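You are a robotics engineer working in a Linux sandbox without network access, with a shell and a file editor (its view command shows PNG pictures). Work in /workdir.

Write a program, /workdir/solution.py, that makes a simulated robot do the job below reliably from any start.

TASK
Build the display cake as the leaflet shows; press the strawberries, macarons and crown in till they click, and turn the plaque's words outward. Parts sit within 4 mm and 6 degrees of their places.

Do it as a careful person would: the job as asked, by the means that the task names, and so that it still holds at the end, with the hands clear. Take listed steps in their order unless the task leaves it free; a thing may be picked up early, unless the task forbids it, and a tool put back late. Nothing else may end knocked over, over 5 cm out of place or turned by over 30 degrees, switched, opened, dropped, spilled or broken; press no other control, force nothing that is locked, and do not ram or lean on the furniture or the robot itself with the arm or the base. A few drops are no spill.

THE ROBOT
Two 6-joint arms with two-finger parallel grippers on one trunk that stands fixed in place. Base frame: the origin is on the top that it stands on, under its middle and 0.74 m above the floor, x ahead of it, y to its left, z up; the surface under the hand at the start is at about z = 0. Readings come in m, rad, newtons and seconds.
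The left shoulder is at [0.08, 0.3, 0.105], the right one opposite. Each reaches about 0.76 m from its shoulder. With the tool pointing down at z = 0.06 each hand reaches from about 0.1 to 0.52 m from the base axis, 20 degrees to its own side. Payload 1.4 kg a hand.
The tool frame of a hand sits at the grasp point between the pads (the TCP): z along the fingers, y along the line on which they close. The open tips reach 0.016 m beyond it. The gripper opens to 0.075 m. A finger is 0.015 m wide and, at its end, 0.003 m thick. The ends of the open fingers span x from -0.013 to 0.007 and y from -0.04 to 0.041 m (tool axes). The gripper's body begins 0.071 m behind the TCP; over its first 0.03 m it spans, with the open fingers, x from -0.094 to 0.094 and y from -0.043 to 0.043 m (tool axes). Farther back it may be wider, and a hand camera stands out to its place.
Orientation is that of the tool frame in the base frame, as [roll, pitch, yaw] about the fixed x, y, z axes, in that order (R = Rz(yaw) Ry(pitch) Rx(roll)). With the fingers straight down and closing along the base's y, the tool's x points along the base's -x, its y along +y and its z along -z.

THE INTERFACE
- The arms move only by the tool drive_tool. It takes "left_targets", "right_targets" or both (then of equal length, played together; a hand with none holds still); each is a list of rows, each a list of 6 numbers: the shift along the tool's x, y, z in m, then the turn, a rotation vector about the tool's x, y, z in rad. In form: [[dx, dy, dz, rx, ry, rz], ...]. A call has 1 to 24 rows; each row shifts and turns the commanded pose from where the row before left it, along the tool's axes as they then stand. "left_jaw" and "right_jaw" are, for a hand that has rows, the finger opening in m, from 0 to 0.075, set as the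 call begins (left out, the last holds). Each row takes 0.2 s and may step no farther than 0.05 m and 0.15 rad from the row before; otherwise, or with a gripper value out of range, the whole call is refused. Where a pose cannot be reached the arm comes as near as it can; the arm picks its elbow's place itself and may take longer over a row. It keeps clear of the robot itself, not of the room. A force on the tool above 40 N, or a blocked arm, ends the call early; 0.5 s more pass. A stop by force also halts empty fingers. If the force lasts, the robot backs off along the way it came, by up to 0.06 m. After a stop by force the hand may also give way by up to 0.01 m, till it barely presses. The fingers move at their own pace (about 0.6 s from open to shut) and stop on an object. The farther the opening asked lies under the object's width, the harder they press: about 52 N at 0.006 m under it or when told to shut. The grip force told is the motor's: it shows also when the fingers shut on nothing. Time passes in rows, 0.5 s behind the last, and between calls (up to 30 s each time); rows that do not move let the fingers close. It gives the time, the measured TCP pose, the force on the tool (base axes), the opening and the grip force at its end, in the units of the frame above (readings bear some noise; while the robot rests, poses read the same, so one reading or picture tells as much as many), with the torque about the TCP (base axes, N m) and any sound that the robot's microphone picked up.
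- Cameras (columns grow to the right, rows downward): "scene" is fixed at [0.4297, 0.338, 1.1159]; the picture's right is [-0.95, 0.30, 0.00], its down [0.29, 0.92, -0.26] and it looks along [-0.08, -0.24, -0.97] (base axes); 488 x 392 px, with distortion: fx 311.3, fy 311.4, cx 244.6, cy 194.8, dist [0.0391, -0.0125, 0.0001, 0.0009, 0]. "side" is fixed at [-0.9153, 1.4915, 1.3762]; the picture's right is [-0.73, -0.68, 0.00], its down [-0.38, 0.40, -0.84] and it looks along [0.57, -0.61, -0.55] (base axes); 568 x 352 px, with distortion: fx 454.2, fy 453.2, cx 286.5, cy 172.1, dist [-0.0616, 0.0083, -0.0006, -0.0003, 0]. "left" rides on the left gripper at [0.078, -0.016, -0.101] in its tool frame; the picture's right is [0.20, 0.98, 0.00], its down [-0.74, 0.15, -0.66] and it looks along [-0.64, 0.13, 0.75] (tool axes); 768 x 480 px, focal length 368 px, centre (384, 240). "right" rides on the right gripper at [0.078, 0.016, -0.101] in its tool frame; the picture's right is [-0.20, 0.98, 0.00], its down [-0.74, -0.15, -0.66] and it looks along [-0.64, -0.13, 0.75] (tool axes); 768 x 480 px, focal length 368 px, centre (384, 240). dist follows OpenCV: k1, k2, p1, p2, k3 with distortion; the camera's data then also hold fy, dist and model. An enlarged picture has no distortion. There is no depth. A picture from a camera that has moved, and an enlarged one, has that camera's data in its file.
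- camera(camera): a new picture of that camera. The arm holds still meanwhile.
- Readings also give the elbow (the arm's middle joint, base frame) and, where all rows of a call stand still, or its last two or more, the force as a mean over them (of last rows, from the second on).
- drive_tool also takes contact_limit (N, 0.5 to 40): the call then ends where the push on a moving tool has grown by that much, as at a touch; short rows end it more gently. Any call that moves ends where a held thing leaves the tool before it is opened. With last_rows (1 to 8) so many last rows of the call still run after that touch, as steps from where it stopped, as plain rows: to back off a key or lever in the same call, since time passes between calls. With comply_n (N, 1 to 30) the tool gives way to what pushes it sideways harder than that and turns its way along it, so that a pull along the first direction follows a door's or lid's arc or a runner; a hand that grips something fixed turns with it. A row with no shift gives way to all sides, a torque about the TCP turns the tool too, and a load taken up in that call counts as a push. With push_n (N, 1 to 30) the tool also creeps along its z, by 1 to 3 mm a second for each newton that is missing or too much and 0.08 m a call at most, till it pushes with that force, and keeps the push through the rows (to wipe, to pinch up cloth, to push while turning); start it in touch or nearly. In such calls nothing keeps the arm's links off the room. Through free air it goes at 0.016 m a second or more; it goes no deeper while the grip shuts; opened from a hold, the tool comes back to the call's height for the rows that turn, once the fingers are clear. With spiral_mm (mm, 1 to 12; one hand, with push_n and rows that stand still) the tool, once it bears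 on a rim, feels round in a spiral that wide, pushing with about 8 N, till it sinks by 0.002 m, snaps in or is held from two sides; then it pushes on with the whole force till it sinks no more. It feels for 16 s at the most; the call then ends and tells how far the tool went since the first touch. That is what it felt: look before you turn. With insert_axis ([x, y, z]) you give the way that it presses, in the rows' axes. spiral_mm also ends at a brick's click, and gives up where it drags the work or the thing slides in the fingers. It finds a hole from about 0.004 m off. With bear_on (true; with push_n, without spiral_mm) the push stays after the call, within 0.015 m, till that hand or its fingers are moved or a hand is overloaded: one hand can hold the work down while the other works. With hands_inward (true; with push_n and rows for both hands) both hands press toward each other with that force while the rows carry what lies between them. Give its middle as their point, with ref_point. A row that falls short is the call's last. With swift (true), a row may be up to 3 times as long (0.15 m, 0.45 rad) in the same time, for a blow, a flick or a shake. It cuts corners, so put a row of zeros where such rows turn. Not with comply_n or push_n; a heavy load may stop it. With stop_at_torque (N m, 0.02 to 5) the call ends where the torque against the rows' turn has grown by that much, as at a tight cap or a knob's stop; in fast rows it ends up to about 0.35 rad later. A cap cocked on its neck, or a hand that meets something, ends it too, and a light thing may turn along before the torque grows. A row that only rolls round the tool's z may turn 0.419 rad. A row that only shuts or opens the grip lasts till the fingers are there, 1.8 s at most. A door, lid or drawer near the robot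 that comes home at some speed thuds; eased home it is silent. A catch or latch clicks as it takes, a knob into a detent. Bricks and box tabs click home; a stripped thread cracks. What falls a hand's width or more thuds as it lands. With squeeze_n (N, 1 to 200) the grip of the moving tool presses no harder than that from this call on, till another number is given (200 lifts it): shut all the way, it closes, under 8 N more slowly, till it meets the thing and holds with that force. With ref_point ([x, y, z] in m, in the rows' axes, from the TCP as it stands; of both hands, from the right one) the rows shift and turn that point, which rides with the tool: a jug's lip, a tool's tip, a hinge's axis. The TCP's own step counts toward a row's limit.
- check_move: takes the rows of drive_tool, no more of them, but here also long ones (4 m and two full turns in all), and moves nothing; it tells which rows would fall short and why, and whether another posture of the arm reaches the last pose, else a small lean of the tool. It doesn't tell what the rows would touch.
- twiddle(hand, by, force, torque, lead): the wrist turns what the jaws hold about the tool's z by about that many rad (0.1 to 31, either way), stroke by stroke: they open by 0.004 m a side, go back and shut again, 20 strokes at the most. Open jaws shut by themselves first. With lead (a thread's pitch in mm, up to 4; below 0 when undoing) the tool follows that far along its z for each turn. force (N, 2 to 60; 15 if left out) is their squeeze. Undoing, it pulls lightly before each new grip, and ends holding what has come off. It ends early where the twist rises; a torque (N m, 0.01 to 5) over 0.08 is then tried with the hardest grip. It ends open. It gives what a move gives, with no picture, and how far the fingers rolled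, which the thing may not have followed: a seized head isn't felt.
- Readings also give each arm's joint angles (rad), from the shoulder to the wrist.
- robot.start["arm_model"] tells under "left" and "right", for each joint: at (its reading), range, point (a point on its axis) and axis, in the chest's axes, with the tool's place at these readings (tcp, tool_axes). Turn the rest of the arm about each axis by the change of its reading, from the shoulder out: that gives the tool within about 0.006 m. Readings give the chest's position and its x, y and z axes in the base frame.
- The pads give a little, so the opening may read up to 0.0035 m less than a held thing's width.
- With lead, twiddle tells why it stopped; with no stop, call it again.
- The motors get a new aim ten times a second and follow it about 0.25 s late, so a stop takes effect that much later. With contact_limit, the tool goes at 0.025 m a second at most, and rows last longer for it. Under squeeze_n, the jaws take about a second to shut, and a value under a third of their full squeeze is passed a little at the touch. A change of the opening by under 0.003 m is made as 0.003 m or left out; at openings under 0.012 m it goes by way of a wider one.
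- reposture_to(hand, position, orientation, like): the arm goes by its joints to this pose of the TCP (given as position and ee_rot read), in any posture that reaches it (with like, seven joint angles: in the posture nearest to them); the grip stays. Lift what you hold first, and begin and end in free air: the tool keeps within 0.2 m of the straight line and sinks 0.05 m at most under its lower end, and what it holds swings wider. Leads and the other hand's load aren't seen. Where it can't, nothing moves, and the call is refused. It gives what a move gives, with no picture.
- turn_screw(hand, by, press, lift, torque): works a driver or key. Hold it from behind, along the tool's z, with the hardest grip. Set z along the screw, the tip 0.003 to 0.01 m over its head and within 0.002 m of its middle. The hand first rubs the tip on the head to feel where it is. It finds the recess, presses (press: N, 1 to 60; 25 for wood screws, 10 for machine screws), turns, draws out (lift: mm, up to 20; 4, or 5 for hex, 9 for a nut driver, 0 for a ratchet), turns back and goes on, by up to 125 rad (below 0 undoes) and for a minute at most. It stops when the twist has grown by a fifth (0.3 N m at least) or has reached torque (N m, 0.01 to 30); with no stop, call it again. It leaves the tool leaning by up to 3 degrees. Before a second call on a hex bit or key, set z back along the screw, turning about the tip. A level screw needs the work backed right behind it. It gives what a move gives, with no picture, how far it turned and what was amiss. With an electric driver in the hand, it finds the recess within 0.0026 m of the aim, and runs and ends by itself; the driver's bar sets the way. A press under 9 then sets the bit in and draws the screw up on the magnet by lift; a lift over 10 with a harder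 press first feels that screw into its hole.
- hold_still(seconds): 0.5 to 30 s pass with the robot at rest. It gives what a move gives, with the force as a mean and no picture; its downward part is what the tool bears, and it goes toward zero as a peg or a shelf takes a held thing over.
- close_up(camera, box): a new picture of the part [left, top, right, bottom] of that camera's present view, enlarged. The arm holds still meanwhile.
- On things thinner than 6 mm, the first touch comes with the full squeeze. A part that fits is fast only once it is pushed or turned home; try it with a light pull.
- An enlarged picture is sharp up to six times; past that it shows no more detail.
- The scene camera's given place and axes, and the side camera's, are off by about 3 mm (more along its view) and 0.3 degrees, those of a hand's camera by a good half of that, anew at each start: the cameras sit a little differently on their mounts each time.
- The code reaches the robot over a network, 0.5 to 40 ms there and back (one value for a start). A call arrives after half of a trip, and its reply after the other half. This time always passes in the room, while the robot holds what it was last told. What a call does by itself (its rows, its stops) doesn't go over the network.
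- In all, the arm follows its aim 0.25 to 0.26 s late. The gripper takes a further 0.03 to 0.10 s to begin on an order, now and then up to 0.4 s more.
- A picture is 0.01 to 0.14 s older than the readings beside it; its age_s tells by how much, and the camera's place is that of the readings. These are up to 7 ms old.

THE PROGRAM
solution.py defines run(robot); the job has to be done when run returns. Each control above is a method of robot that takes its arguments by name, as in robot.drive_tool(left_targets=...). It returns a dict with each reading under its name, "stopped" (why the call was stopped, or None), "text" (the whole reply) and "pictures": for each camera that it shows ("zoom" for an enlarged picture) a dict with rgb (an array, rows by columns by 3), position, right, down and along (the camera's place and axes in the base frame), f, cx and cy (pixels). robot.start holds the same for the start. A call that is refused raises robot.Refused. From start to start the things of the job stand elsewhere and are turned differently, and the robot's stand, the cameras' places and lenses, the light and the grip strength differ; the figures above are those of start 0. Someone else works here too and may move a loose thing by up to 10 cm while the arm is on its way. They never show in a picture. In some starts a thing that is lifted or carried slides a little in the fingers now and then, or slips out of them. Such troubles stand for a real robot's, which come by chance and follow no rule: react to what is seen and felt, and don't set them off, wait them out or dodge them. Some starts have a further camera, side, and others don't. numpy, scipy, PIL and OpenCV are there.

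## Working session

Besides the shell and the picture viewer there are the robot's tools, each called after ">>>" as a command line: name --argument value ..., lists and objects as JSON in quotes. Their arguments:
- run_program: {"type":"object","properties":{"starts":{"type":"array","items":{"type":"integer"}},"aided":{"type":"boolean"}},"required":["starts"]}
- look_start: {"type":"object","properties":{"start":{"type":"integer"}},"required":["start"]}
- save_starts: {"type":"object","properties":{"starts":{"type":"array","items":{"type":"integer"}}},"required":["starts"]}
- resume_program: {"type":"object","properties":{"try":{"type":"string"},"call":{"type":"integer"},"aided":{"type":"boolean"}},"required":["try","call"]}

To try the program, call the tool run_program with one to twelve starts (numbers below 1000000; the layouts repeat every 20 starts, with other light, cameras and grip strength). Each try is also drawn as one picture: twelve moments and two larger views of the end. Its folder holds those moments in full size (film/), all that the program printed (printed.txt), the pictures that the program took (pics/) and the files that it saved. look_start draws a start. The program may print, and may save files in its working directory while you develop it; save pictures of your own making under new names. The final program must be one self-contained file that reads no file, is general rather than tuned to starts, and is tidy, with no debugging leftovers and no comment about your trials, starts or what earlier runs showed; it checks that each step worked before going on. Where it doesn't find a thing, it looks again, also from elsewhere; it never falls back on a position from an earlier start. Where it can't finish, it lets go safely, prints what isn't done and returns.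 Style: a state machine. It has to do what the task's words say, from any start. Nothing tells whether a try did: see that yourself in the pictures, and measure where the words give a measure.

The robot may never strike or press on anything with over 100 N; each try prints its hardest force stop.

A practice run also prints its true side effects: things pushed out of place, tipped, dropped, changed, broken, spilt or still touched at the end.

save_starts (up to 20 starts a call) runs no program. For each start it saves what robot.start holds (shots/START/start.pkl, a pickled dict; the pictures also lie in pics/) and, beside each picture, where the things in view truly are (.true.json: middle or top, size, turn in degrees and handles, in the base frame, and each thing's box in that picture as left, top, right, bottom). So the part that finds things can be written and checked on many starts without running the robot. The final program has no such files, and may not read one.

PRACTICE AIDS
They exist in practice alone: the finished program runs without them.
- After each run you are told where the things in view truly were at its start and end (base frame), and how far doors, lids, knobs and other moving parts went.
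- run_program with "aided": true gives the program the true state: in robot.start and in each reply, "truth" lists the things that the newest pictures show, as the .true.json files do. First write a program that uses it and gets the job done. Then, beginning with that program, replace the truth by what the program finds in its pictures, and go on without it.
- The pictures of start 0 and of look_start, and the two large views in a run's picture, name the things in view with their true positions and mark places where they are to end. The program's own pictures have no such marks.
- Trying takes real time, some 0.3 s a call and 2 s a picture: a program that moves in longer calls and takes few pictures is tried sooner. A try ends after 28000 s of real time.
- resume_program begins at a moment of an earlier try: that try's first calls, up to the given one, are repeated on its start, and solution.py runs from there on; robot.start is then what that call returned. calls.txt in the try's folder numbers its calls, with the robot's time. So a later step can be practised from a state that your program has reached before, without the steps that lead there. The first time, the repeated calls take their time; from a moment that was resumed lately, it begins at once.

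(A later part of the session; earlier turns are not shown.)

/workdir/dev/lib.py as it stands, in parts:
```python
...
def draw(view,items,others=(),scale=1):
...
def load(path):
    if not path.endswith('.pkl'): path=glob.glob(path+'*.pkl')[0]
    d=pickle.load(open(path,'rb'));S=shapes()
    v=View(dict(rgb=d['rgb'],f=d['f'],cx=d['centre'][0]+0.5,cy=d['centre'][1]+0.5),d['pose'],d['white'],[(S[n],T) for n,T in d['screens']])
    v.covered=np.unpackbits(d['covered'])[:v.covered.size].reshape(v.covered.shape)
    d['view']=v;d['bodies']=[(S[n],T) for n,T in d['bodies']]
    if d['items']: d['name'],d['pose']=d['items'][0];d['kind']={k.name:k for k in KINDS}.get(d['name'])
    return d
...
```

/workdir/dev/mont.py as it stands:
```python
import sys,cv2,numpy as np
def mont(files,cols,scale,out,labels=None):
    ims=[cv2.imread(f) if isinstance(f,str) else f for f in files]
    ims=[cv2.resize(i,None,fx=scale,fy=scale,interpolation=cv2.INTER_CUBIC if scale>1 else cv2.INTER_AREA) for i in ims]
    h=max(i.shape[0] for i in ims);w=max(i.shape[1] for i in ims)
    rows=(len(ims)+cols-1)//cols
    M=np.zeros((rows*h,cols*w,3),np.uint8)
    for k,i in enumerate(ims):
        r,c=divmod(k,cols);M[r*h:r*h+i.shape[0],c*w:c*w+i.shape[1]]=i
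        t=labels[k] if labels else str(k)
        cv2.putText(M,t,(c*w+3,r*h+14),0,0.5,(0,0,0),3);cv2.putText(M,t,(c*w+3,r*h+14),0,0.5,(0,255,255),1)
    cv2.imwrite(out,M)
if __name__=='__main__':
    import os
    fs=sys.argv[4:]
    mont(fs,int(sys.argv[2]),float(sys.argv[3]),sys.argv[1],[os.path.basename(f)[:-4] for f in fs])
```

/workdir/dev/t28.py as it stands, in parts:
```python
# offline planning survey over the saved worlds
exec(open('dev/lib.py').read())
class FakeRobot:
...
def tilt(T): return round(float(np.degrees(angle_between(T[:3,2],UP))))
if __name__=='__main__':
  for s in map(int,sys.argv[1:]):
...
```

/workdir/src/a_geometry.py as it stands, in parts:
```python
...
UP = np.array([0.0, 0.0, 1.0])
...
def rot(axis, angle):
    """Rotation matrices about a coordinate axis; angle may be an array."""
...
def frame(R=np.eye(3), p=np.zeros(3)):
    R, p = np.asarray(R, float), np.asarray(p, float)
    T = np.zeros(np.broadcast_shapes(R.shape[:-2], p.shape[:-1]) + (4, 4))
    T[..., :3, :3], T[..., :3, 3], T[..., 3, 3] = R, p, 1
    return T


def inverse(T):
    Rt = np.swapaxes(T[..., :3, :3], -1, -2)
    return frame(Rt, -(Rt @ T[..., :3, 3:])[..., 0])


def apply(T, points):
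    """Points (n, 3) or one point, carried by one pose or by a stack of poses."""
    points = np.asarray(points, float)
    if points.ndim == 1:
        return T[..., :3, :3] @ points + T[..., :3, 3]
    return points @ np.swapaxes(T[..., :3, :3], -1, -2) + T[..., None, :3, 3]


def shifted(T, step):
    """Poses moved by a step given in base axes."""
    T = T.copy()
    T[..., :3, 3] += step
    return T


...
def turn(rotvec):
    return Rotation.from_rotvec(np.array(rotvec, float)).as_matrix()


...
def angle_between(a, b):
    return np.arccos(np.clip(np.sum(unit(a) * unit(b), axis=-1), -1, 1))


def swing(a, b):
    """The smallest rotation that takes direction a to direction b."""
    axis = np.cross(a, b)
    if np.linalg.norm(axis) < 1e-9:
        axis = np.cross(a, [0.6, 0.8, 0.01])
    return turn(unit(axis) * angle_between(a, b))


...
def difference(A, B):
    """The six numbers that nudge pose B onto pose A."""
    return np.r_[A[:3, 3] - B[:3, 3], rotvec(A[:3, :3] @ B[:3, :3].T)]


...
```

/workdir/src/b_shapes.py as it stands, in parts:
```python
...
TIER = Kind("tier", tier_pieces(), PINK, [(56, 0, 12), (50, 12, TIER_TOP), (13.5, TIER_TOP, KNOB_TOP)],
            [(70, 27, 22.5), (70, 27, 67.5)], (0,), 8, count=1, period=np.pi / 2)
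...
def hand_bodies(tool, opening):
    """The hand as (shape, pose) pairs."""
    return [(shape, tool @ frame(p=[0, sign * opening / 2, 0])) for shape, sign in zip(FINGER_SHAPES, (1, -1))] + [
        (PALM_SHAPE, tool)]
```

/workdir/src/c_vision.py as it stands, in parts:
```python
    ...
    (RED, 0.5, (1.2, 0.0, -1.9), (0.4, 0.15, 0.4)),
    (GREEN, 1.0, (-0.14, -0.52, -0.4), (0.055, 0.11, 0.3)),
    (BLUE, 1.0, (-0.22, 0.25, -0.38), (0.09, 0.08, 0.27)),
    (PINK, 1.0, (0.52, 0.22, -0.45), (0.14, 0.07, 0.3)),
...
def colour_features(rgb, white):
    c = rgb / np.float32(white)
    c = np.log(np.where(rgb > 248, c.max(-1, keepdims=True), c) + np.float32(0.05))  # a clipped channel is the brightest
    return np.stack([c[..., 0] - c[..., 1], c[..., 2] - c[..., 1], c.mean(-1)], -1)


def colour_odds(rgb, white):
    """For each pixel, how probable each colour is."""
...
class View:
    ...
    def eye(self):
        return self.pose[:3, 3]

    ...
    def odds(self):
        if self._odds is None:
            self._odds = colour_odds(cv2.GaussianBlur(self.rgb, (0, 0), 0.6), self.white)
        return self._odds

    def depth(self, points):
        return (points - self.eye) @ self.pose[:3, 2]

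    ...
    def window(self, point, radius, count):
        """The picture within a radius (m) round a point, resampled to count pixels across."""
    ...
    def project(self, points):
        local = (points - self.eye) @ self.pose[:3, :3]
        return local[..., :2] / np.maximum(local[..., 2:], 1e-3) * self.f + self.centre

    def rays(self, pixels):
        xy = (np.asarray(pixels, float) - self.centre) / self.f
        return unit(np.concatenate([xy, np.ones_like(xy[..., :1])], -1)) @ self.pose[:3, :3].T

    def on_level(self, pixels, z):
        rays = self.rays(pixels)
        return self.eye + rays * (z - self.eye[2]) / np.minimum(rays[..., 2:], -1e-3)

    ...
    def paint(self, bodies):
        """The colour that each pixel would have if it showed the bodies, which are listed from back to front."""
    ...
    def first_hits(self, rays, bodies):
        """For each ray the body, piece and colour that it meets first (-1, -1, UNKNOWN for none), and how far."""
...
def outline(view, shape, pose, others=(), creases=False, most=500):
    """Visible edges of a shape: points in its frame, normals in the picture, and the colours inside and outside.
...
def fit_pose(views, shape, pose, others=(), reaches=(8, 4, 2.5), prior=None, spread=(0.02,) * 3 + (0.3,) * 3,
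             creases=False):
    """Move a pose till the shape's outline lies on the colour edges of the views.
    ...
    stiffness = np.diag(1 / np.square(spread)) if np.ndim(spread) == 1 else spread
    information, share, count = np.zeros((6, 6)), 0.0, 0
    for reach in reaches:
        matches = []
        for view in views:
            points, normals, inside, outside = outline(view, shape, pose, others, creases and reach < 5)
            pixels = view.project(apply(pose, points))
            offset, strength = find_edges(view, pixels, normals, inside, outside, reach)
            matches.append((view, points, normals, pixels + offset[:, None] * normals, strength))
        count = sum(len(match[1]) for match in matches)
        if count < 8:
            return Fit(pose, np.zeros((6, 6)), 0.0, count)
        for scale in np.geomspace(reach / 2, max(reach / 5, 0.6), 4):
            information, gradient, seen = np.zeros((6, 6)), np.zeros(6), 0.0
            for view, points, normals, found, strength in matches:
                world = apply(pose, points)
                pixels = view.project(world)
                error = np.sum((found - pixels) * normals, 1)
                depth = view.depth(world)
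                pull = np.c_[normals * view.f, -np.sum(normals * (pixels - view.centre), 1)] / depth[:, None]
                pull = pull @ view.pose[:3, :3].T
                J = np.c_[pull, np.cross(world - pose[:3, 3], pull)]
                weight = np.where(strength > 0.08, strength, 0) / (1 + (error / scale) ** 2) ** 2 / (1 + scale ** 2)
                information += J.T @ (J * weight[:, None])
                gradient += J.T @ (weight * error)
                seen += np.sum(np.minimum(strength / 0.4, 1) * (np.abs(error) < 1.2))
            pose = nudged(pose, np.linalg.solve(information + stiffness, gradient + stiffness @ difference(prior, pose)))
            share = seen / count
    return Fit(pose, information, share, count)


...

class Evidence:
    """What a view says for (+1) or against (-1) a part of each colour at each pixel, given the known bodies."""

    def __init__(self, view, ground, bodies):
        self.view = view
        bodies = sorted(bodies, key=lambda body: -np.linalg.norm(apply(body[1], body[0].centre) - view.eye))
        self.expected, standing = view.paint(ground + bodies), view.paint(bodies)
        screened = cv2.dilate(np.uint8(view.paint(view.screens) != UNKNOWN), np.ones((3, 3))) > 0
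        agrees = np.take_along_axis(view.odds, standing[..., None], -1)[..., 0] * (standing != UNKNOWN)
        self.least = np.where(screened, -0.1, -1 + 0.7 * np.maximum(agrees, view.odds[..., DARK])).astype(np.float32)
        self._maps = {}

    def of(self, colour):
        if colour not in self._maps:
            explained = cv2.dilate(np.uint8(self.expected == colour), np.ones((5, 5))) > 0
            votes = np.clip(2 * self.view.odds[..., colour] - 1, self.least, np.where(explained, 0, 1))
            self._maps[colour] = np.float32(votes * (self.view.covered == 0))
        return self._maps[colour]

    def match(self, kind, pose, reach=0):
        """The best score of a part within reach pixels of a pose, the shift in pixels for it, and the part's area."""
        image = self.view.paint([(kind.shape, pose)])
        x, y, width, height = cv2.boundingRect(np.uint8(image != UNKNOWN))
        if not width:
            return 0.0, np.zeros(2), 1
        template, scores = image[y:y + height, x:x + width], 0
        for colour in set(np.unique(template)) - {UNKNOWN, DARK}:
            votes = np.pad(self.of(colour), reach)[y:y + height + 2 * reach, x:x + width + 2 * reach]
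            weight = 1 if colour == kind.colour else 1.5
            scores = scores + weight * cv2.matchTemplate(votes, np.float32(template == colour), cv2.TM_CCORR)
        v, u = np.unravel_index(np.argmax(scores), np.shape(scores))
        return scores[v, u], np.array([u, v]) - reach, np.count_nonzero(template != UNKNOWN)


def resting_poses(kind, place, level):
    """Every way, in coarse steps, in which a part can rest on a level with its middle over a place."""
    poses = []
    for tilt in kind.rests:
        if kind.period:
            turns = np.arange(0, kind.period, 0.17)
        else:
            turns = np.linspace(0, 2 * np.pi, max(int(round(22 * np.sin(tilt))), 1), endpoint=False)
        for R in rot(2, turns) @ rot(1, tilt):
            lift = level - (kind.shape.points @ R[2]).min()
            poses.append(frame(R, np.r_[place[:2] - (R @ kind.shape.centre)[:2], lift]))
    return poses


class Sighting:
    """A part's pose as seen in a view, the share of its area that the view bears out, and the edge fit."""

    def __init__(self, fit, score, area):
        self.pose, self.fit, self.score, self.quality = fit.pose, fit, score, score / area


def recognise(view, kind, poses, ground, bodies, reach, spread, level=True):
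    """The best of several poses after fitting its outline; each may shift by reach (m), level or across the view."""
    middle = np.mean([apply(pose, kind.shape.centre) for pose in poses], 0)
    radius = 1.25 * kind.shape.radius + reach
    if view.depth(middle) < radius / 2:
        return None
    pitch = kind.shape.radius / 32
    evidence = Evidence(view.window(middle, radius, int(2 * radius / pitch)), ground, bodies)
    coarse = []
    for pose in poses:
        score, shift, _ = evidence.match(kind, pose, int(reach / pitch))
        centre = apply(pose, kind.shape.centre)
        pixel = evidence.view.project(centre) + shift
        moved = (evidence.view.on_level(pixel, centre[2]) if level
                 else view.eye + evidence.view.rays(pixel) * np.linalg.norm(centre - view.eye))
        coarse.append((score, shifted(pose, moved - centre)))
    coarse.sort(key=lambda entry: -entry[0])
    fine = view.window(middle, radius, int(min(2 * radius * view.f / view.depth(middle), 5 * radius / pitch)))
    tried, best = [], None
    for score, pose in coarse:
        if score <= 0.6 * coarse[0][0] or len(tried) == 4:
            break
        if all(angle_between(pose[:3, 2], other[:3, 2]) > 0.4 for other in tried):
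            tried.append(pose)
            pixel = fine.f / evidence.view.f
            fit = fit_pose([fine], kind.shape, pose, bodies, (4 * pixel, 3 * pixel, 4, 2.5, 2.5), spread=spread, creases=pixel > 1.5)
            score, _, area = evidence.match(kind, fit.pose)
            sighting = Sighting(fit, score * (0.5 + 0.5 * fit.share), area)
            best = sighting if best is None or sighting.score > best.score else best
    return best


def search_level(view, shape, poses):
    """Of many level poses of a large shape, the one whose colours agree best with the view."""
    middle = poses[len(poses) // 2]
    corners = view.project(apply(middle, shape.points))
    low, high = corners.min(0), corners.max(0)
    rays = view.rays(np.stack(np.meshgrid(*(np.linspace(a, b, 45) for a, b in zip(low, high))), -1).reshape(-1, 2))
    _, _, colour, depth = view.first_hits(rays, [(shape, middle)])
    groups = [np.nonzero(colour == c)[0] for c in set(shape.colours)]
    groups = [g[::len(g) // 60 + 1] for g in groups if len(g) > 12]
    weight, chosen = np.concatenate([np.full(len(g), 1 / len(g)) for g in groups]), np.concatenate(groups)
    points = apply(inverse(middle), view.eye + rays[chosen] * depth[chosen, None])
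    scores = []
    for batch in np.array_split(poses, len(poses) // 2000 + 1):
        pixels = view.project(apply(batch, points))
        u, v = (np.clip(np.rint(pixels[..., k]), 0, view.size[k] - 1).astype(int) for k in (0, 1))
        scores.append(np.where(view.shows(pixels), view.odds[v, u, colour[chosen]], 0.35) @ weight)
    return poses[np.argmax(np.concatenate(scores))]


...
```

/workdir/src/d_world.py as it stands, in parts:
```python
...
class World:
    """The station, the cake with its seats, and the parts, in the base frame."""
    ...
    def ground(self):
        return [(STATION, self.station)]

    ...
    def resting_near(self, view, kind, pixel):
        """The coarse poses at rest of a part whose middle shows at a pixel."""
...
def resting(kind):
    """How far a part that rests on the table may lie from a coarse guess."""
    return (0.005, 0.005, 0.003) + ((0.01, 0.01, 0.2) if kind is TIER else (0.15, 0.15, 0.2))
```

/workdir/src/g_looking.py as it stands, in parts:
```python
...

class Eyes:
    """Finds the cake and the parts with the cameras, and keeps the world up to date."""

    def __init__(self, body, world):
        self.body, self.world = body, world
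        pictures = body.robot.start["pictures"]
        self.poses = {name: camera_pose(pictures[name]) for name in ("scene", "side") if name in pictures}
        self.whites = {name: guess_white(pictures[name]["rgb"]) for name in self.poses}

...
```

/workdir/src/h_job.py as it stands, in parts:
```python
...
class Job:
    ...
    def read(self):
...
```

View /workdir/view/a.png

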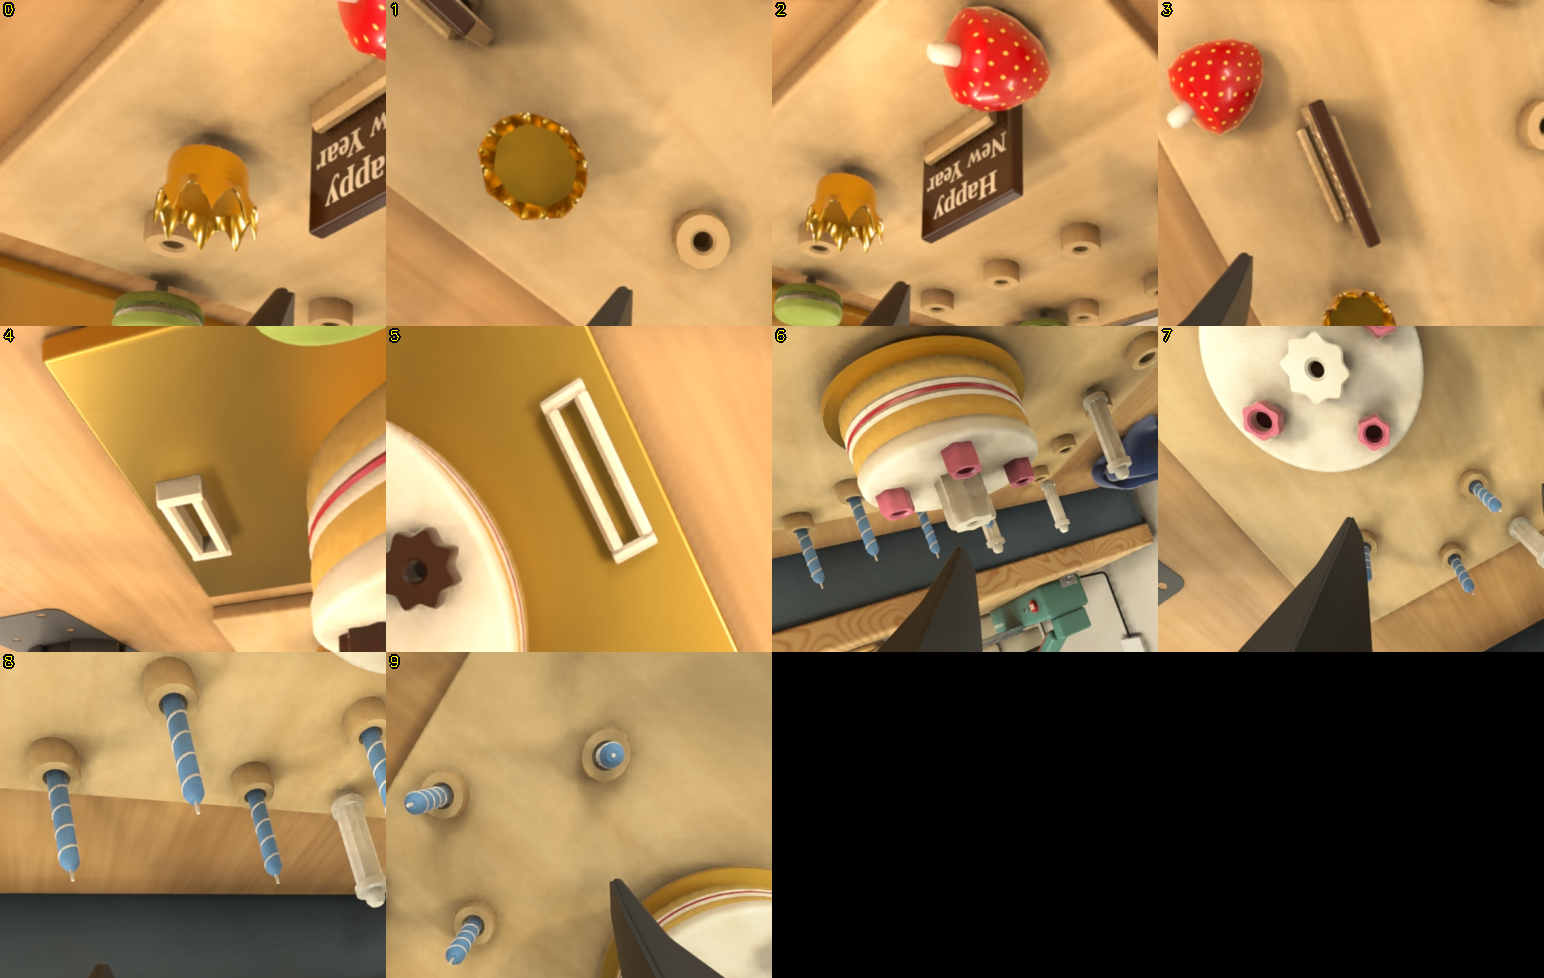

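```bash
cd /workdir; R=runs/012_start0; python3 dev/mont.py view/a.png 4 0.5 $R/d076*.jpg $R/d077*.jpg $R/d157*.jpg $R/d166*.jpg $R/d168*.jpg $R/d171*.jpg $R/d173*.jpg $R/d179*.jpg $R/d181*.jpg $R/d182*.jpg $R/d183*.jpg $R/d187*.jpg
```

```text
(no output)
```

View /workdir/view/a.png

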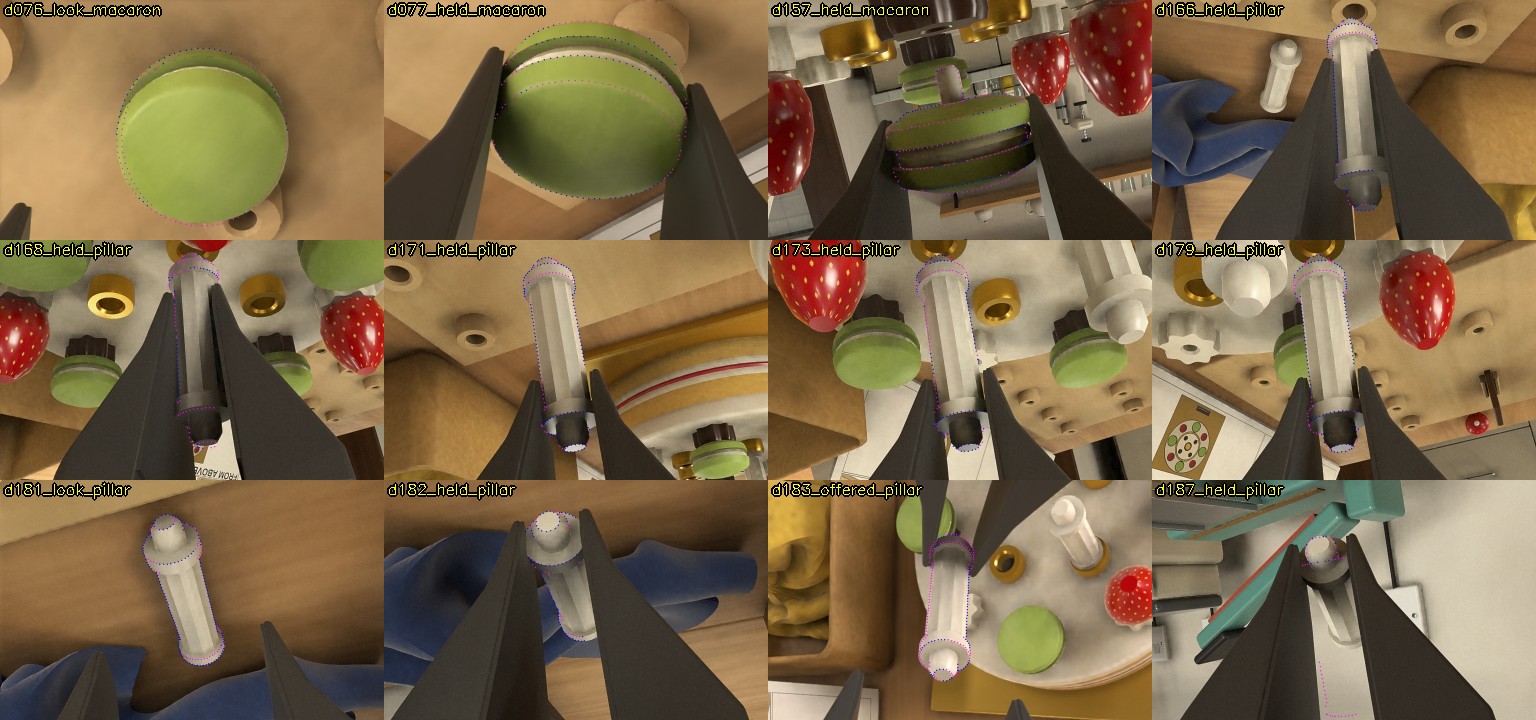

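```bash
cd /workdir; for d in runs/005_start* runs/007_start*; do echo $d $(stat -c %y $d/*.pkl | cut -c12-19) $(stat -c %y $d/film.png | cut -c12-19) $(tail -1 $d/calls.txt | cut -c1-60); done; nproc; free -m; ps aux | head -20; wc -l runs/012_start0/calls.txt; cut -d' ' -f1-6 runs/012_start0/calls.txt | head -12; ls runs/012_start0/pics | wc -l; du -sh runs/012_start0; df -h /workdir | tail -1
```

```text
runs/005_start0 14:00:32 00:00:00 7 5.6 s close_up
runs/005_start1 14:00:48 00:00:00 7 5.7 s close_up
runs/005_start2 14:00:46 00:00:00 7 5.4 s close_up
runs/005_start3 14:00:30 00:00:00 7 5.5 s close_up
runs/005_start4 14:01:02 00:00:00 7 5.7 s close_up
runs/005_start5 14:00:48 00:00:00 7 5.5 s close_up
runs/005_start6 14:01:03 00:00:00 7 5.6 s close_up
runs/005_start7 14:00:47 00:00:00 7 5.5 s close_up
runs/005_start8 14:00:29 00:00:00 7 5.4 s close_up
runs/005_start9 14:00:29 00:00:00 7 5.5 s close_up
runs/007_start0 14:07:43 00:00:00 133 215.0 s drive_tool
runs/007_start4 14:07:52 00:00:00 134 226.4 s drive_tool
runs/007_start8 14:07:54 00:00:00 134 232.2 s drive_tool
2
               total        used        free      shared  buff/cache   available
Mem:            3984         354        3463          13         391        3630
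Swap:              0           0           0
USER       PID %CPU %MEM    VSZ   RSS TTY      STAT START   TIME COMMAND
root         1  0.3  0.3  65564 13432 ?        S<Ll 13:47   0:26 /process_api --firecracker-init --addr 0.0.0.0:2024 --max-ws-buffer-size 32768 --block-local-connections --log-vsock-port 5002 --control-vsock-port 5001 --listen-vsock-port 2024 --tcp-readiness-only --auth-required
root         2  0.0  0.0      0     0 ?        S    13:47   0:00 [kthreadd]
root         3  0.0  0.0      0     0 ?        S    13:47   0:00 [pool_workqueue_release]
root         4  0.0  0.0      0     0 ?        I<   13:47   0:00 [kworker/R-rcu_gp]
root         5  0.0  0.0      0     0 ?        I<   13:47   0:00 [kworker/R-sync_wq]
root         6  0.0  0.0      0     0 ?        I<   13:47   0:00 [kworker/R-kvfree_rcu_reclaim]
root         7  0.0  0.0      0     0 ?        I<   13:47   0:00 [kworker/R-slub_flushwq]
root         8  0.0  0.0      0     0 ?        I<   13:47   0:00 [kworker/R-netns]
root        10  0.0  0.0      0     0 ?        I<   13:47   0:00 [kworker/0:0H-kblockd]
root        13  0.0  0.0      0     0 ?        I<   13:47   0:00 [kworker/R-mm_percpu_wq]
root        14  0.0  0.0      0     0 ?        S    13:47   0:00 [ksoftirqd/0]
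root        15  0.0  0.0      0     0 ?        I    13:47   0:00 [rcu_preempt]
root        16  0.0  0.0      0     0 ?        S    13:47   0:00 [rcu_exp_par_gp_kthread_worker/0]
root        17  0.0  0.0      0     0 ?        S    13:47   0:00 [rcu_exp_gp_kthread_worker]
root        18  0.0  0.0      0     0 ?        S    13:47   0:00 [migration/0]
root        19  0.0  0.0      0     0 ?        I<   13:47   0:00 [kworker/R-vmap_drain]
root        20  0.0  0.0      0     0 ?        I<   13:47   0:00 [kworker/R-vmap_drain_helpers]
root        21  0.0  0.0      0     0 ?        S    13:47   0:00 [cpuhp/0]
root        22  0.0  0.0      0     0 ?        S    13:47   0:00 [cpuhp/1]
1542 runs/012_start0/calls.txt
1 6.1 s drive_tool
2 9.0 s drive_tool
3 9.0 s camera
4 10.9 s close_up
5 11.7 s close_up
6 11.7 s close_up
7 20.5 s drive_tool
8 24.5 s drive_tool
9 24.6 s camera
10 30.9 s drive_tool
11 34.5 s drive_tool
12 34.5 s camera
810
571M	runs/012_start0
/dev/vda        252G  2.7G   79G   4% /
```

```bash
cd /workdir; cp -r src src_v2; python3 - <<'E'
import sys;sys.path.insert(0,'dev')
from lib import *
# colour features inside well-fitted parts
from collections import defaultdict
F=defaultdict(list)
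for n in (65,66,68,77,79,87,88,90,98,99,100,101,153,155,157,166,168,171,173,177,179,181,182,183):
    d=load('runs/012_start0/d%03d'%n);v=d['view'];k=d['kind']
    px=np.stack(np.meshgrid(np.arange(0,768,5),np.arange(0,480,5)),-1).reshape(-1,2)
    b,_,c,_=v.first_hits(v.rays(px),[(k.shape,d['pose'])]+v.screens)
    m=cv2.erode(np.uint8((b==0)&(c==k.colour)).reshape(96,-1),np.ones((3,3))).ravel()>0
    rgb=v.rgb[px[m,1],px[m,0]];f=colour_features(rgb,v.white);o=colour_odds(rgb,v.white)[:,k.colour]
    lo=f[:,2]<np.percentile(f[:,2],25)
    print(n,k.name,'odds %.2f'%o.mean(),np.median(f,0).round(2),'dark quarter',np.median(f[lo],0).round(2),'%.2f'%o[lo].mean())
t=time.time();[outline(v,k.shape,d['pose'],d['bodies'],False,100) for _ in range(10)];print((time.time()-t)/10)
t=time.time();[outline(v,k.shape,d['pose'],[],False,100) for _ in range(10)];print((time.time()-t)/10)
E
```

```text
65 macaron odds 1.00 [-0.15 -0.54 -0.46] dark quarter [-0.14 -0.53 -0.56] 0.99
66 macaron odds 0.94 [-0.15 -0.55 -0.76] dark quarter [-0.14 -0.5  -1.09] 0.80
68 macaron odds 0.91 [-0.15 -0.52 -0.76] dark quarter [-0.14 -0.44 -1.02] 0.71
77 macaron odds 0.88 [-0.13 -0.55 -0.83] dark quarter [-0.13 -0.51 -1.25] 0.59
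79 macaron odds 0.67 [-0.12 -0.56 -1.13] dark quarter [-0.11 -0.57 -1.65] 0.09
87 macaron odds 0.96 [-0.14 -0.54 -0.71] dark quarter [-0.12 -0.58 -0.94] 0.85
88 macaron odds 0.74 [-0.13 -0.53 -0.93] dark quarter [-0.11 -0.49 -1.46] 0.22
90 macaron odds 0.88 [-0.15 -0.48 -0.72] dark quarter [-0.13 -0.42 -1.  ] 0.65
98 macaron odds 0.94 [-0.14 -0.53 -0.9 ] dark quarter [-0.12 -0.55 -1.13] 0.80
99 macaron odds 0.73 [-0.15 -0.54 -0.97] dark quarter [-0.09 -0.55 -1.57] 0.10
100 macaron odds 0.77 [-0.08 -0.64 -1.01] dark quarter [-0.04 -0.73 -1.13] 0.40
101 macaron odds 0.34 [-0.04 -0.69 -1.24] dark quarter [-0.04 -0.69 -1.61] 0.02
153 macaron odds 0.99 [-0.14 -0.51 -0.53] dark quarter [-0.13 -0.55 -0.68] 0.98
155 macaron odds 0.94 [-0.15 -0.55 -0.54] dark quarter [-0.15 -0.55 -0.92] 0.79
157 macaron odds 0.46 [-0.05 -0.64 -1.13] dark quarter [-0.03 -0.77 -1.63] 0.01
166 pillar odds 0.73 [-0.    0.01 -0.26] dark quarter [-0.    0.01 -0.81] 0.16
168 pillar odds 0.46 [ 0.01 -0.   -0.7 ] dark quarter [ 0.04 -0.05 -1.36] 0.01
171 pillar odds 0.77 [ 0.03 -0.03 -0.31] dark quarter [ 0.05 -0.05 -1.09] 0.22
173 pillar odds 0.79 [ 0.    0.01 -0.17] dark quarter [ 0.04 -0.06 -1.1 ] 0.24
177 pillar odds 0.92 [-0.01  0.03  0.04] dark quarter [-0.    0.01 -0.42] 0.68
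179 pillar odds 0.80 [-0.    0.   -0.17] dark quarter [ 0.04 -0.06 -1.17] 0.25
181 pillar odds 0.97 [-0.    0.01 -0.14] dark quarter [ 0.02 -0.03 -0.33] 0.91
182 pillar odds 0.70 [-0.    0.01 -0.45] dark quarter [-0.    0.01 -0.77] 0.21
183 pillar odds 0.82 [-0.01  0.02 -0.21] dark quarter [ 0.01 -0.02 -0.93] 0.29
0.001562809944152832
0.0013394594192504884
```

```bash
cd /workdir; python3 - <<'E'
import re
p='src/c_vision.py';s=open(p).read()
s=s.replace("""    (GREEN, 1.0, (-0.14, -0.52, -0.4), (0.055, 0.11, 0.3)),
""","""    (GREEN, 1.0, (-0.14, -0.52, -0.45), (0.055, 0.11, 0.32)),
    (GREEN, 0.6, (-0.08, -0.6, -1.3), (0.05, 0.14, 0.35)),
""")
s=s.replace("""            matches.append((view, points, normals, pixels + offset[:, None] * normals, strength))
        count = sum(len(match[1]) for match in matches)
""","""            matches.append((view, points, normals, pixels + offset[:, None] * normals, strength, np.where(inside == outside, 0.25, 1)))
        count = sum(len(match[1]) for match in matches)
""")
s=s.replace("""            for view, points, normals, found, strength in matches:""","""            for view, points, normals, found, strength, due in matches:""")
s=s.replace("""                seen += np.sum(np.minimum(strength / 0.4, 1) * (np.abs(error) < 1.2))""","""                seen += np.sum(due * np.minimum(strength / (0.1 + 0.2 * due), 1) * (np.abs(error) < 1.2))""")
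s=s.replace("""            share = seen / count
""","""            share = seen / sum(match[-1].sum() for match in matches)
""")
a=s.index("class Evidence:");b=s.index("def resting_poses")
s=s[:a]+'''class Evidence:
    """What a view says for (+1) or against (-1) a part at each pixel, given the known bodies."""

    def __init__(self, view, ground, bodies):
        self.view, self.bodies = view, bodies
        bodies = sorted(bodies, key=lambda body: -np.linalg.norm(apply(body[1], body[0].centre) - view.eye))
        self.expected, standing = view.paint(ground + bodies), view.paint(bodies)
        screened = cv2.dilate(np.uint8(view.paint(view.screens) != UNKNOWN), np.ones((3, 3))) > 0
        agrees = np.take_along_axis(view.odds, standing[..., None], -1)[..., 0] * (standing != UNKNOWN)
        self.least = np.where(screened, -0.1, -1 + 0.7 * np.maximum(agrees, view.odds[..., DARK])).astype(np.float32)
        self._maps = {}

    def of(self, colour):
        if colour not in self._maps:
            explained = cv2.dilate(np.uint8(self.expected == colour), np.ones((5, 5))) > 0
            votes = np.clip(2 * self.view.odds[..., colour] - 1, self.least, np.where(explained, 0.2, 1))
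            self._maps[colour] = np.float32(votes * (self.view.covered == 0))
        return self._maps[colour]

    @functools.cached_property
    def grain(self):
        """The direction across the edge at each pixel, as a complex number of twice that angle and of size up to 1."""
        level = cv2.GaussianBlur(np.log(self.view.rgb + 25), (0, 0), 0.8)
        slope = cv2.Sobel(level, -1, 1, 0, scale=1 / 8) + 1j * cv2.Sobel(level, -1, 0, 1, scale=1 / 8)
        grain = np.sum(slope ** 2, -1) / (np.sum(np.abs(slope) ** 2, -1) + 0.002) * (self.view.covered == 0)
        return ndimage.gaussian_filter(grain, 0.8)

    def colours(self, kind, pose, reach=0):
        """The votes within a part's area for each shift by up to reach pixels, and that area."""
        image = self.view.paint([(kind.shape, pose)])
        x, y, width, height = cv2.boundingRect(np.uint8(image != UNKNOWN))
        template, scores = image[y:y + height, x:x + width], np.zeros((2 * reach + 1,) * 2)
        for colour in set(np.unique(template)) - {UNKNOWN, DARK}:
            votes = np.pad(self.of(colour), reach)[y:y + height + 2 * reach, x:x + width + 2 * reach]
            weight = 1 if colour == kind.colour else 1.5
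            scores += weight * cv2.matchTemplate(votes, np.float32(template == colour), cv2.TM_CCORR)
        return scores, max(np.count_nonzero(template != UNKNOWN), 1)

    def edges(self, kind, pose, reach):
        """How well the picture's edges run along a part's outline, for each shift by up to reach pixels."""
        points, normals, _, _ = outline(self.view, kind.shape, pose, self.bodies, True, 120)
        u, v = np.rint(self.view.project(apply(pose, points))).astype(int).T
        windows = np.lib.stride_tricks.sliding_window_view(np.pad(self.grain, reach), (2 * reach + 1,) * 2)
        return np.tensordot((normals @ [1, -1j]) ** 2, windows[v, u], 1).real / (len(points) + 20)


'''+s[b:]
a=s.index("class Sighting:");b=s.index("def search_level")
s=s[:a]+'''class Sighting:
    """A part's pose as seen in a view, with the shares of its outline and of its area that the view bears out."""

    def __init__(self, pose=None, share=0.0, quality=0.0):
        self.pose, self.share, self.quality = pose, share, quality

    def __bool__(self):
        return bool(self.quality > -0.1 and self.share + min(self.quality, 0.6) / 2 > 0.72)


def recognise(view, kind, poses, ground, bodies, reach, spread, level=True):
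    """The best of several poses after fitting its outline; each may shift by reach (m), level or across the view.

    The first pose is the expected one, and it wins where no other is clearly better.
    """
    middle = np.mean([apply(pose, kind.shape.centre) for pose in poses], 0)
    radius = 1.25 * kind.shape.radius + reach
    if view.depth(middle) < radius / 2:
        return Sighting()
    pitch = kind.shape.radius / 32
    evidence, steps = Evidence(view.window(middle, radius, int(2 * radius / pitch)), ground, bodies), int(reach / pitch)
    colours = [evidence.colours(kind, pose, steps) for pose in poses]
    usual_area, coarse = np.mean([area for _, area in colours]), []
    for pose, (scores, _) in zip(poses, colours):
        scores = scores / usual_area + 1.5 * evidence.edges(kind, pose, steps)
        centre = apply(pose, kind.shape.centre)
        pixel = evidence.view.project(centre) + np.unravel_index(scores.argmax(), scores.shape)[::-1] - steps
        moved = (evidence.view.on_level(pixel, centre[2]) if level
                 else view.eye + evidence.view.rays(pixel) * np.linalg.norm(centre - view.eye))
        coarse.append((scores.max(), shifted(pose, moved - centre)))
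    fine = view.window(middle, radius, int(min(2 * radius * view.f / view.depth(middle), 5 * radius / pitch)))
    pixel, top = fine.f / evidence.view.f, max(score for score, _ in coarse)
    tried, ranked = [], []
    for score, pose in coarse[:1] + sorted(coarse, key=lambda entry: -entry[0]):
        if score >= top - 0.5 and len(tried) < 5 and all(np.trace(pose[:3, :3].T @ R) < 2.9 for R in tried):
            tried.append(pose[:3, :3] if kind.period else swing(UP, pose[:3, 2]))
            fit = fit_pose([fine], kind.shape, pose, bodies, (4 * pixel, 3 * pixel, 4, 2.5, 2.5), spread=spread, creases=pixel > 1.5)
            votes, area = evidence.colours(kind, fit.pose)
            rank = fit.share + 0.5 * votes.max() / usual_area + 0.04 * (pose is coarse[0][1])
            ranked.append((rank, Sighting(fit.pose, fit.share, votes.max() / area)))
    return max(ranked, key=lambda entry: entry[0])[1]


'''+s[b:]
s=s.replace("""all(np.trace(pose[:3, :3].T @ R) < 2.9 for R in tried):
            tried.append(pose[:3, :3] if kind.period else swing(UP, pose[:3, 2]))
""","""all(turned(kind, pose, other) > 0.3 for other in tried):
            tried.append(pose)
""")
s=s.replace('''class Sighting:''','''def turned(kind, a, b):
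    """The angle between two poses of a part, leaving out turns about the axis of a round one."""
    return np.linalg.norm(difference(a, b)[3:]) if kind.period else angle_between(a[:3, 2], b[:3, 2])


class Sighting:''')
open(p,'w').write(s)
E
cat > dev/t30.py <<'E'
# benchmark of the recogniser on dumps: python3 dev/t30.py RUN_DIR... [-k kind]
exec(open('dev/lib.py').read())
def tiltd(T): return np.degrees(angle_between(T[:3,2],UP))
def cases(run):
    c0=None
    for f in sorted(glob.glob(run+'/d*.pkl')):
        tag=f.split('_')[-2]
        if c0 is None:
            d=load(f);ck=[t for t in d['truth'] if 'display' in t['name']][0];c0=apply(d['bodies'][0][1],[-0.025,0,0.039])-ck['centre']
        if tag not in('look','held','offered'): continue
        d=load(f);k=d['kind'];tool=d['extra'].get('tool',np.eye(4));best=(9,None)
        L=[t for t in d['truth'] if k.name in t['name']]
        for P in (d['pose'],d['extra']['prior']):
            for t in L:
                e=np.linalg.norm(apply(tool@P,k.shape.centre)-c0-t['centre']);a=abs(tiltd(tool@P)-t['tilt'])
                if k.reversible: a=min(a,abs(180-tiltd(tool@P)-t['tilt']))
                m=max(e/0.005,a/5)
                if m<best[0]: best=(m,P)
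        if best[0]<1: yield f.split('/')[-1][:-4],tag,d,best[1]
def world_of(d):
    w=World();w.station=d['station'];w.cake=d['bodies'][0][1];return w
def run_case(tag,d,prior):
    k=d['kind'];v=d['view']
    if tag=='look':
        w=world_of(d);c=apply(d['extra']['prior'],k.shape.centre)
        bodies=[b for b in d['bodies'] if not(b[0] is k.shape and np.linalg.norm(apply(b[1],k.shape.centre)-c)<0.002)]
        return recognise(v,k,[prior]+w.resting_near(v,k,v.project(apply(prior,k.shape.centre))),w.ground(),bodies,0.01,resting(k))
    tool=d['extra']['tool'];bodies=[(s,inverse(tool)@T) for s,T in d['bodies']]
    if tag=='held': return held_sighting(v,k,prior,bodies)
    return recognise(v,k,[prior],[],bodies+hand_bodies(inverse(tool)@d['extra']['holder'],d['extra']['width']),0.008,(0.003,)*3+(0.05,)*3,level=False)
if __name__=='__main__':
    rng=np.random.default_rng(0);args=sys.argv[1:];kind=''
    if '-k' in args: kind=args.pop(args.index('-k')+1);args.remove('-k')
    t0=time.time();n=0;bad=0;SH={}
    for run in args:
        for name,tag,d,ref in cases(run):
            k=d['kind']
            if kind not in k.name: continue
            out=[];flag=False
            for trial in range(3):
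                c=apply(ref,k.shape.centre)
                x=np.zeros(6) if not trial else rng.uniform(-1,1,6)*({'held':[.004,0,.004,0,.3,0],'offered':[.004]*3+[.08]*3,'look':[.005,.005,0,.1,.1,.2]}[tag])
                prior=frame(turn(x[3:]),c+x[:3]-turn(x[3:])@c)@ref
                s=run_case(tag,d,prior);n+=1
                e=np.linalg.norm(apply(s.pose,k.shape.centre)-c)*1000;a=np.degrees(turned(k,s.pose,ref))
                if k.reversible: a=min(a,180-a)
                ok=e<3 and a<6;flag|=(not ok) or not s;bad+=(not ok) or not s
                if ok: SH.setdefault((k.name,tag),[]).append((s.share,s.quality))
                out.append('%s e%.1f a%.0f sh%.2f q%.2f'%('' if s else 'NONE',e,a,s.share,s.quality))
            if flag: print(name,' | '.join(out))
    print(n,'bad',bad,'%.2fs each'%((time.time()-t0)/n))
    for k,v in SH.items(): print(k,len(v),'share',np.percentile(np.array(v)[:,0],[0,20,50]).round(2),'q',np.percentile(np.array(v)[:,1],[0,20,50]).round(2))
E
python3 - <<'E'
p='/workdir/src/g_looking.py';s=open(p).read()
s=s.replace('''class Eyes:''','''def held_sighting(view, kind, hold, bodies):
    """Find a part between the pads, in a view whose pose is in the tool's frame."""
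    pinch = np.array([-0.002, 0, 0.006])
    swings = [0] if kind is TIER else [0, -0.35, 0.35, -0.7, 0.7]
    poses = [frame(R, pinch - R @ pinch) @ hold for R in rot(1, swings)]
    return recognise(view, kind, poses, [], bodies, 0.005, (0.003, 0.0012, 0.003, 0.04, 0.15, 0.04), level=False)


class Eyes:''')
open(p,'w').write(s)
E
time python3 dev/t30.py runs/012_start0
```

```text
d005_look_strawberry  e2.5 a7 sh0.84 q0.71 |  e2.6 a7 sh0.83 q0.72 |  e2.6 a7 sh0.84 q0.73
d021_held_strawberry  e1.3 a7 sh0.79 q0.75 |  e1.5 a7 sh0.80 q0.76 |  e1.4 a7 sh0.81 q0.75
d034_held_strawberry  e2.7 a8 sh0.79 q0.66 |  e3.0 a7 sh0.81 q0.69 |  e2.8 a8 sh0.76 q0.67
d098_look_macaron  e3.1 a4 sh0.84 q0.80 |  e3.1 a4 sh0.83 q0.80 |  e3.2 a4 sh0.81 q0.81
d100_offered_macaron  e5.0 a1 sh0.95 q0.94 |  e5.0 a3 sh0.96 q0.94 |  e4.9 a3 sh0.97 q0.94
d122_held_macaron  e0.2 a2 sh0.96 q0.91 |  e0.3 a1 sh0.95 q0.91 |  e0.7 a8 sh0.96 q0.91
d168_held_pillar NONE e7.2 a17 sh0.60 q0.08 | NONE e3.4 a2 sh0.53 q0.03 | NONE e7.2 a17 sh0.63 q0.08
d173_held_pillar  e0.3 a0 sh0.85 q0.18 | NONE e3.5 a7 sh0.52 q0.19 | NONE e6.2 a3 sh0.57 q0.22
d182_held_pillar  e0.0 a0 sh0.88 q0.33 |  e3.4 a8 sh0.63 q0.25 |  e0.8 a0 sh0.89 q0.34
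d187_held_pillar  e0.7 a0 sh0.74 q0.23 | NONE e2.2 a5 sh0.60 q0.17 |  e1.4 a0 sh0.72 q0.24
138 bad 23 0.19s each
('strawberry', 'look') 12 share [0.76 0.82 0.89] q [0.57 0.6  0.7 ]
('strawberry', 'held') 24 share [0.86 0.89 0.91] q [0.62 0.64 0.69]
('strawberry', 'offered') 9 share [0.87 0.87 0.88] q [0.47 0.47 0.49]
('macaron', 'held') 26 share [0.71 0.74 0.76] q [0.37 0.53 0.78]
('macaron', 'look') 12 share [0.68 0.7  0.74] q [0.66 0.67 0.78]
('pillar', 'look') 12 share [0.93 0.94 0.95] q [0.66 0.69 0.8 ]
('pillar', 'held') 18 share [0.6  0.77 0.85] q [0.17 0.27 0.37]
('pillar', 'offered') 3 share [0.89 0.89 0.9 ] q [0.18 0.18 0.18]
real	0m26.361s
user	0m43.109s
sys	0m0.104s
```

```bash
cd /workdir; cat > dev/t31.py <<'E'
exec(open('dev/t30.py').read().split("if __name__")[0])
ims=[]
for n in sys.argv[2:]:
    f=glob.glob(sys.argv[1]+'/d%03d*.pkl'%int(n))[0];d=load(f);k=d['kind'];tag=f.split('_')[-2]
    s=run_case(tag,d,d['extra']['prior']);v=d['view'].window(apply(s.pose,k.shape.centre),k.shape.radius*1.2,500)
    im=draw(v,[(k.shape,s.pose)]);cv2.putText(im,'%s sh%.2f q%.2f'%(n,s.share,s.quality),(5,490),0,0.6,(255,0,0),2);ims.append(im)
mont(ims,3,1,'view/a.png')
E
python3 dev/t31.py runs/012_start0 5 21 34 98 168 173
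```

```text
(no output)
```

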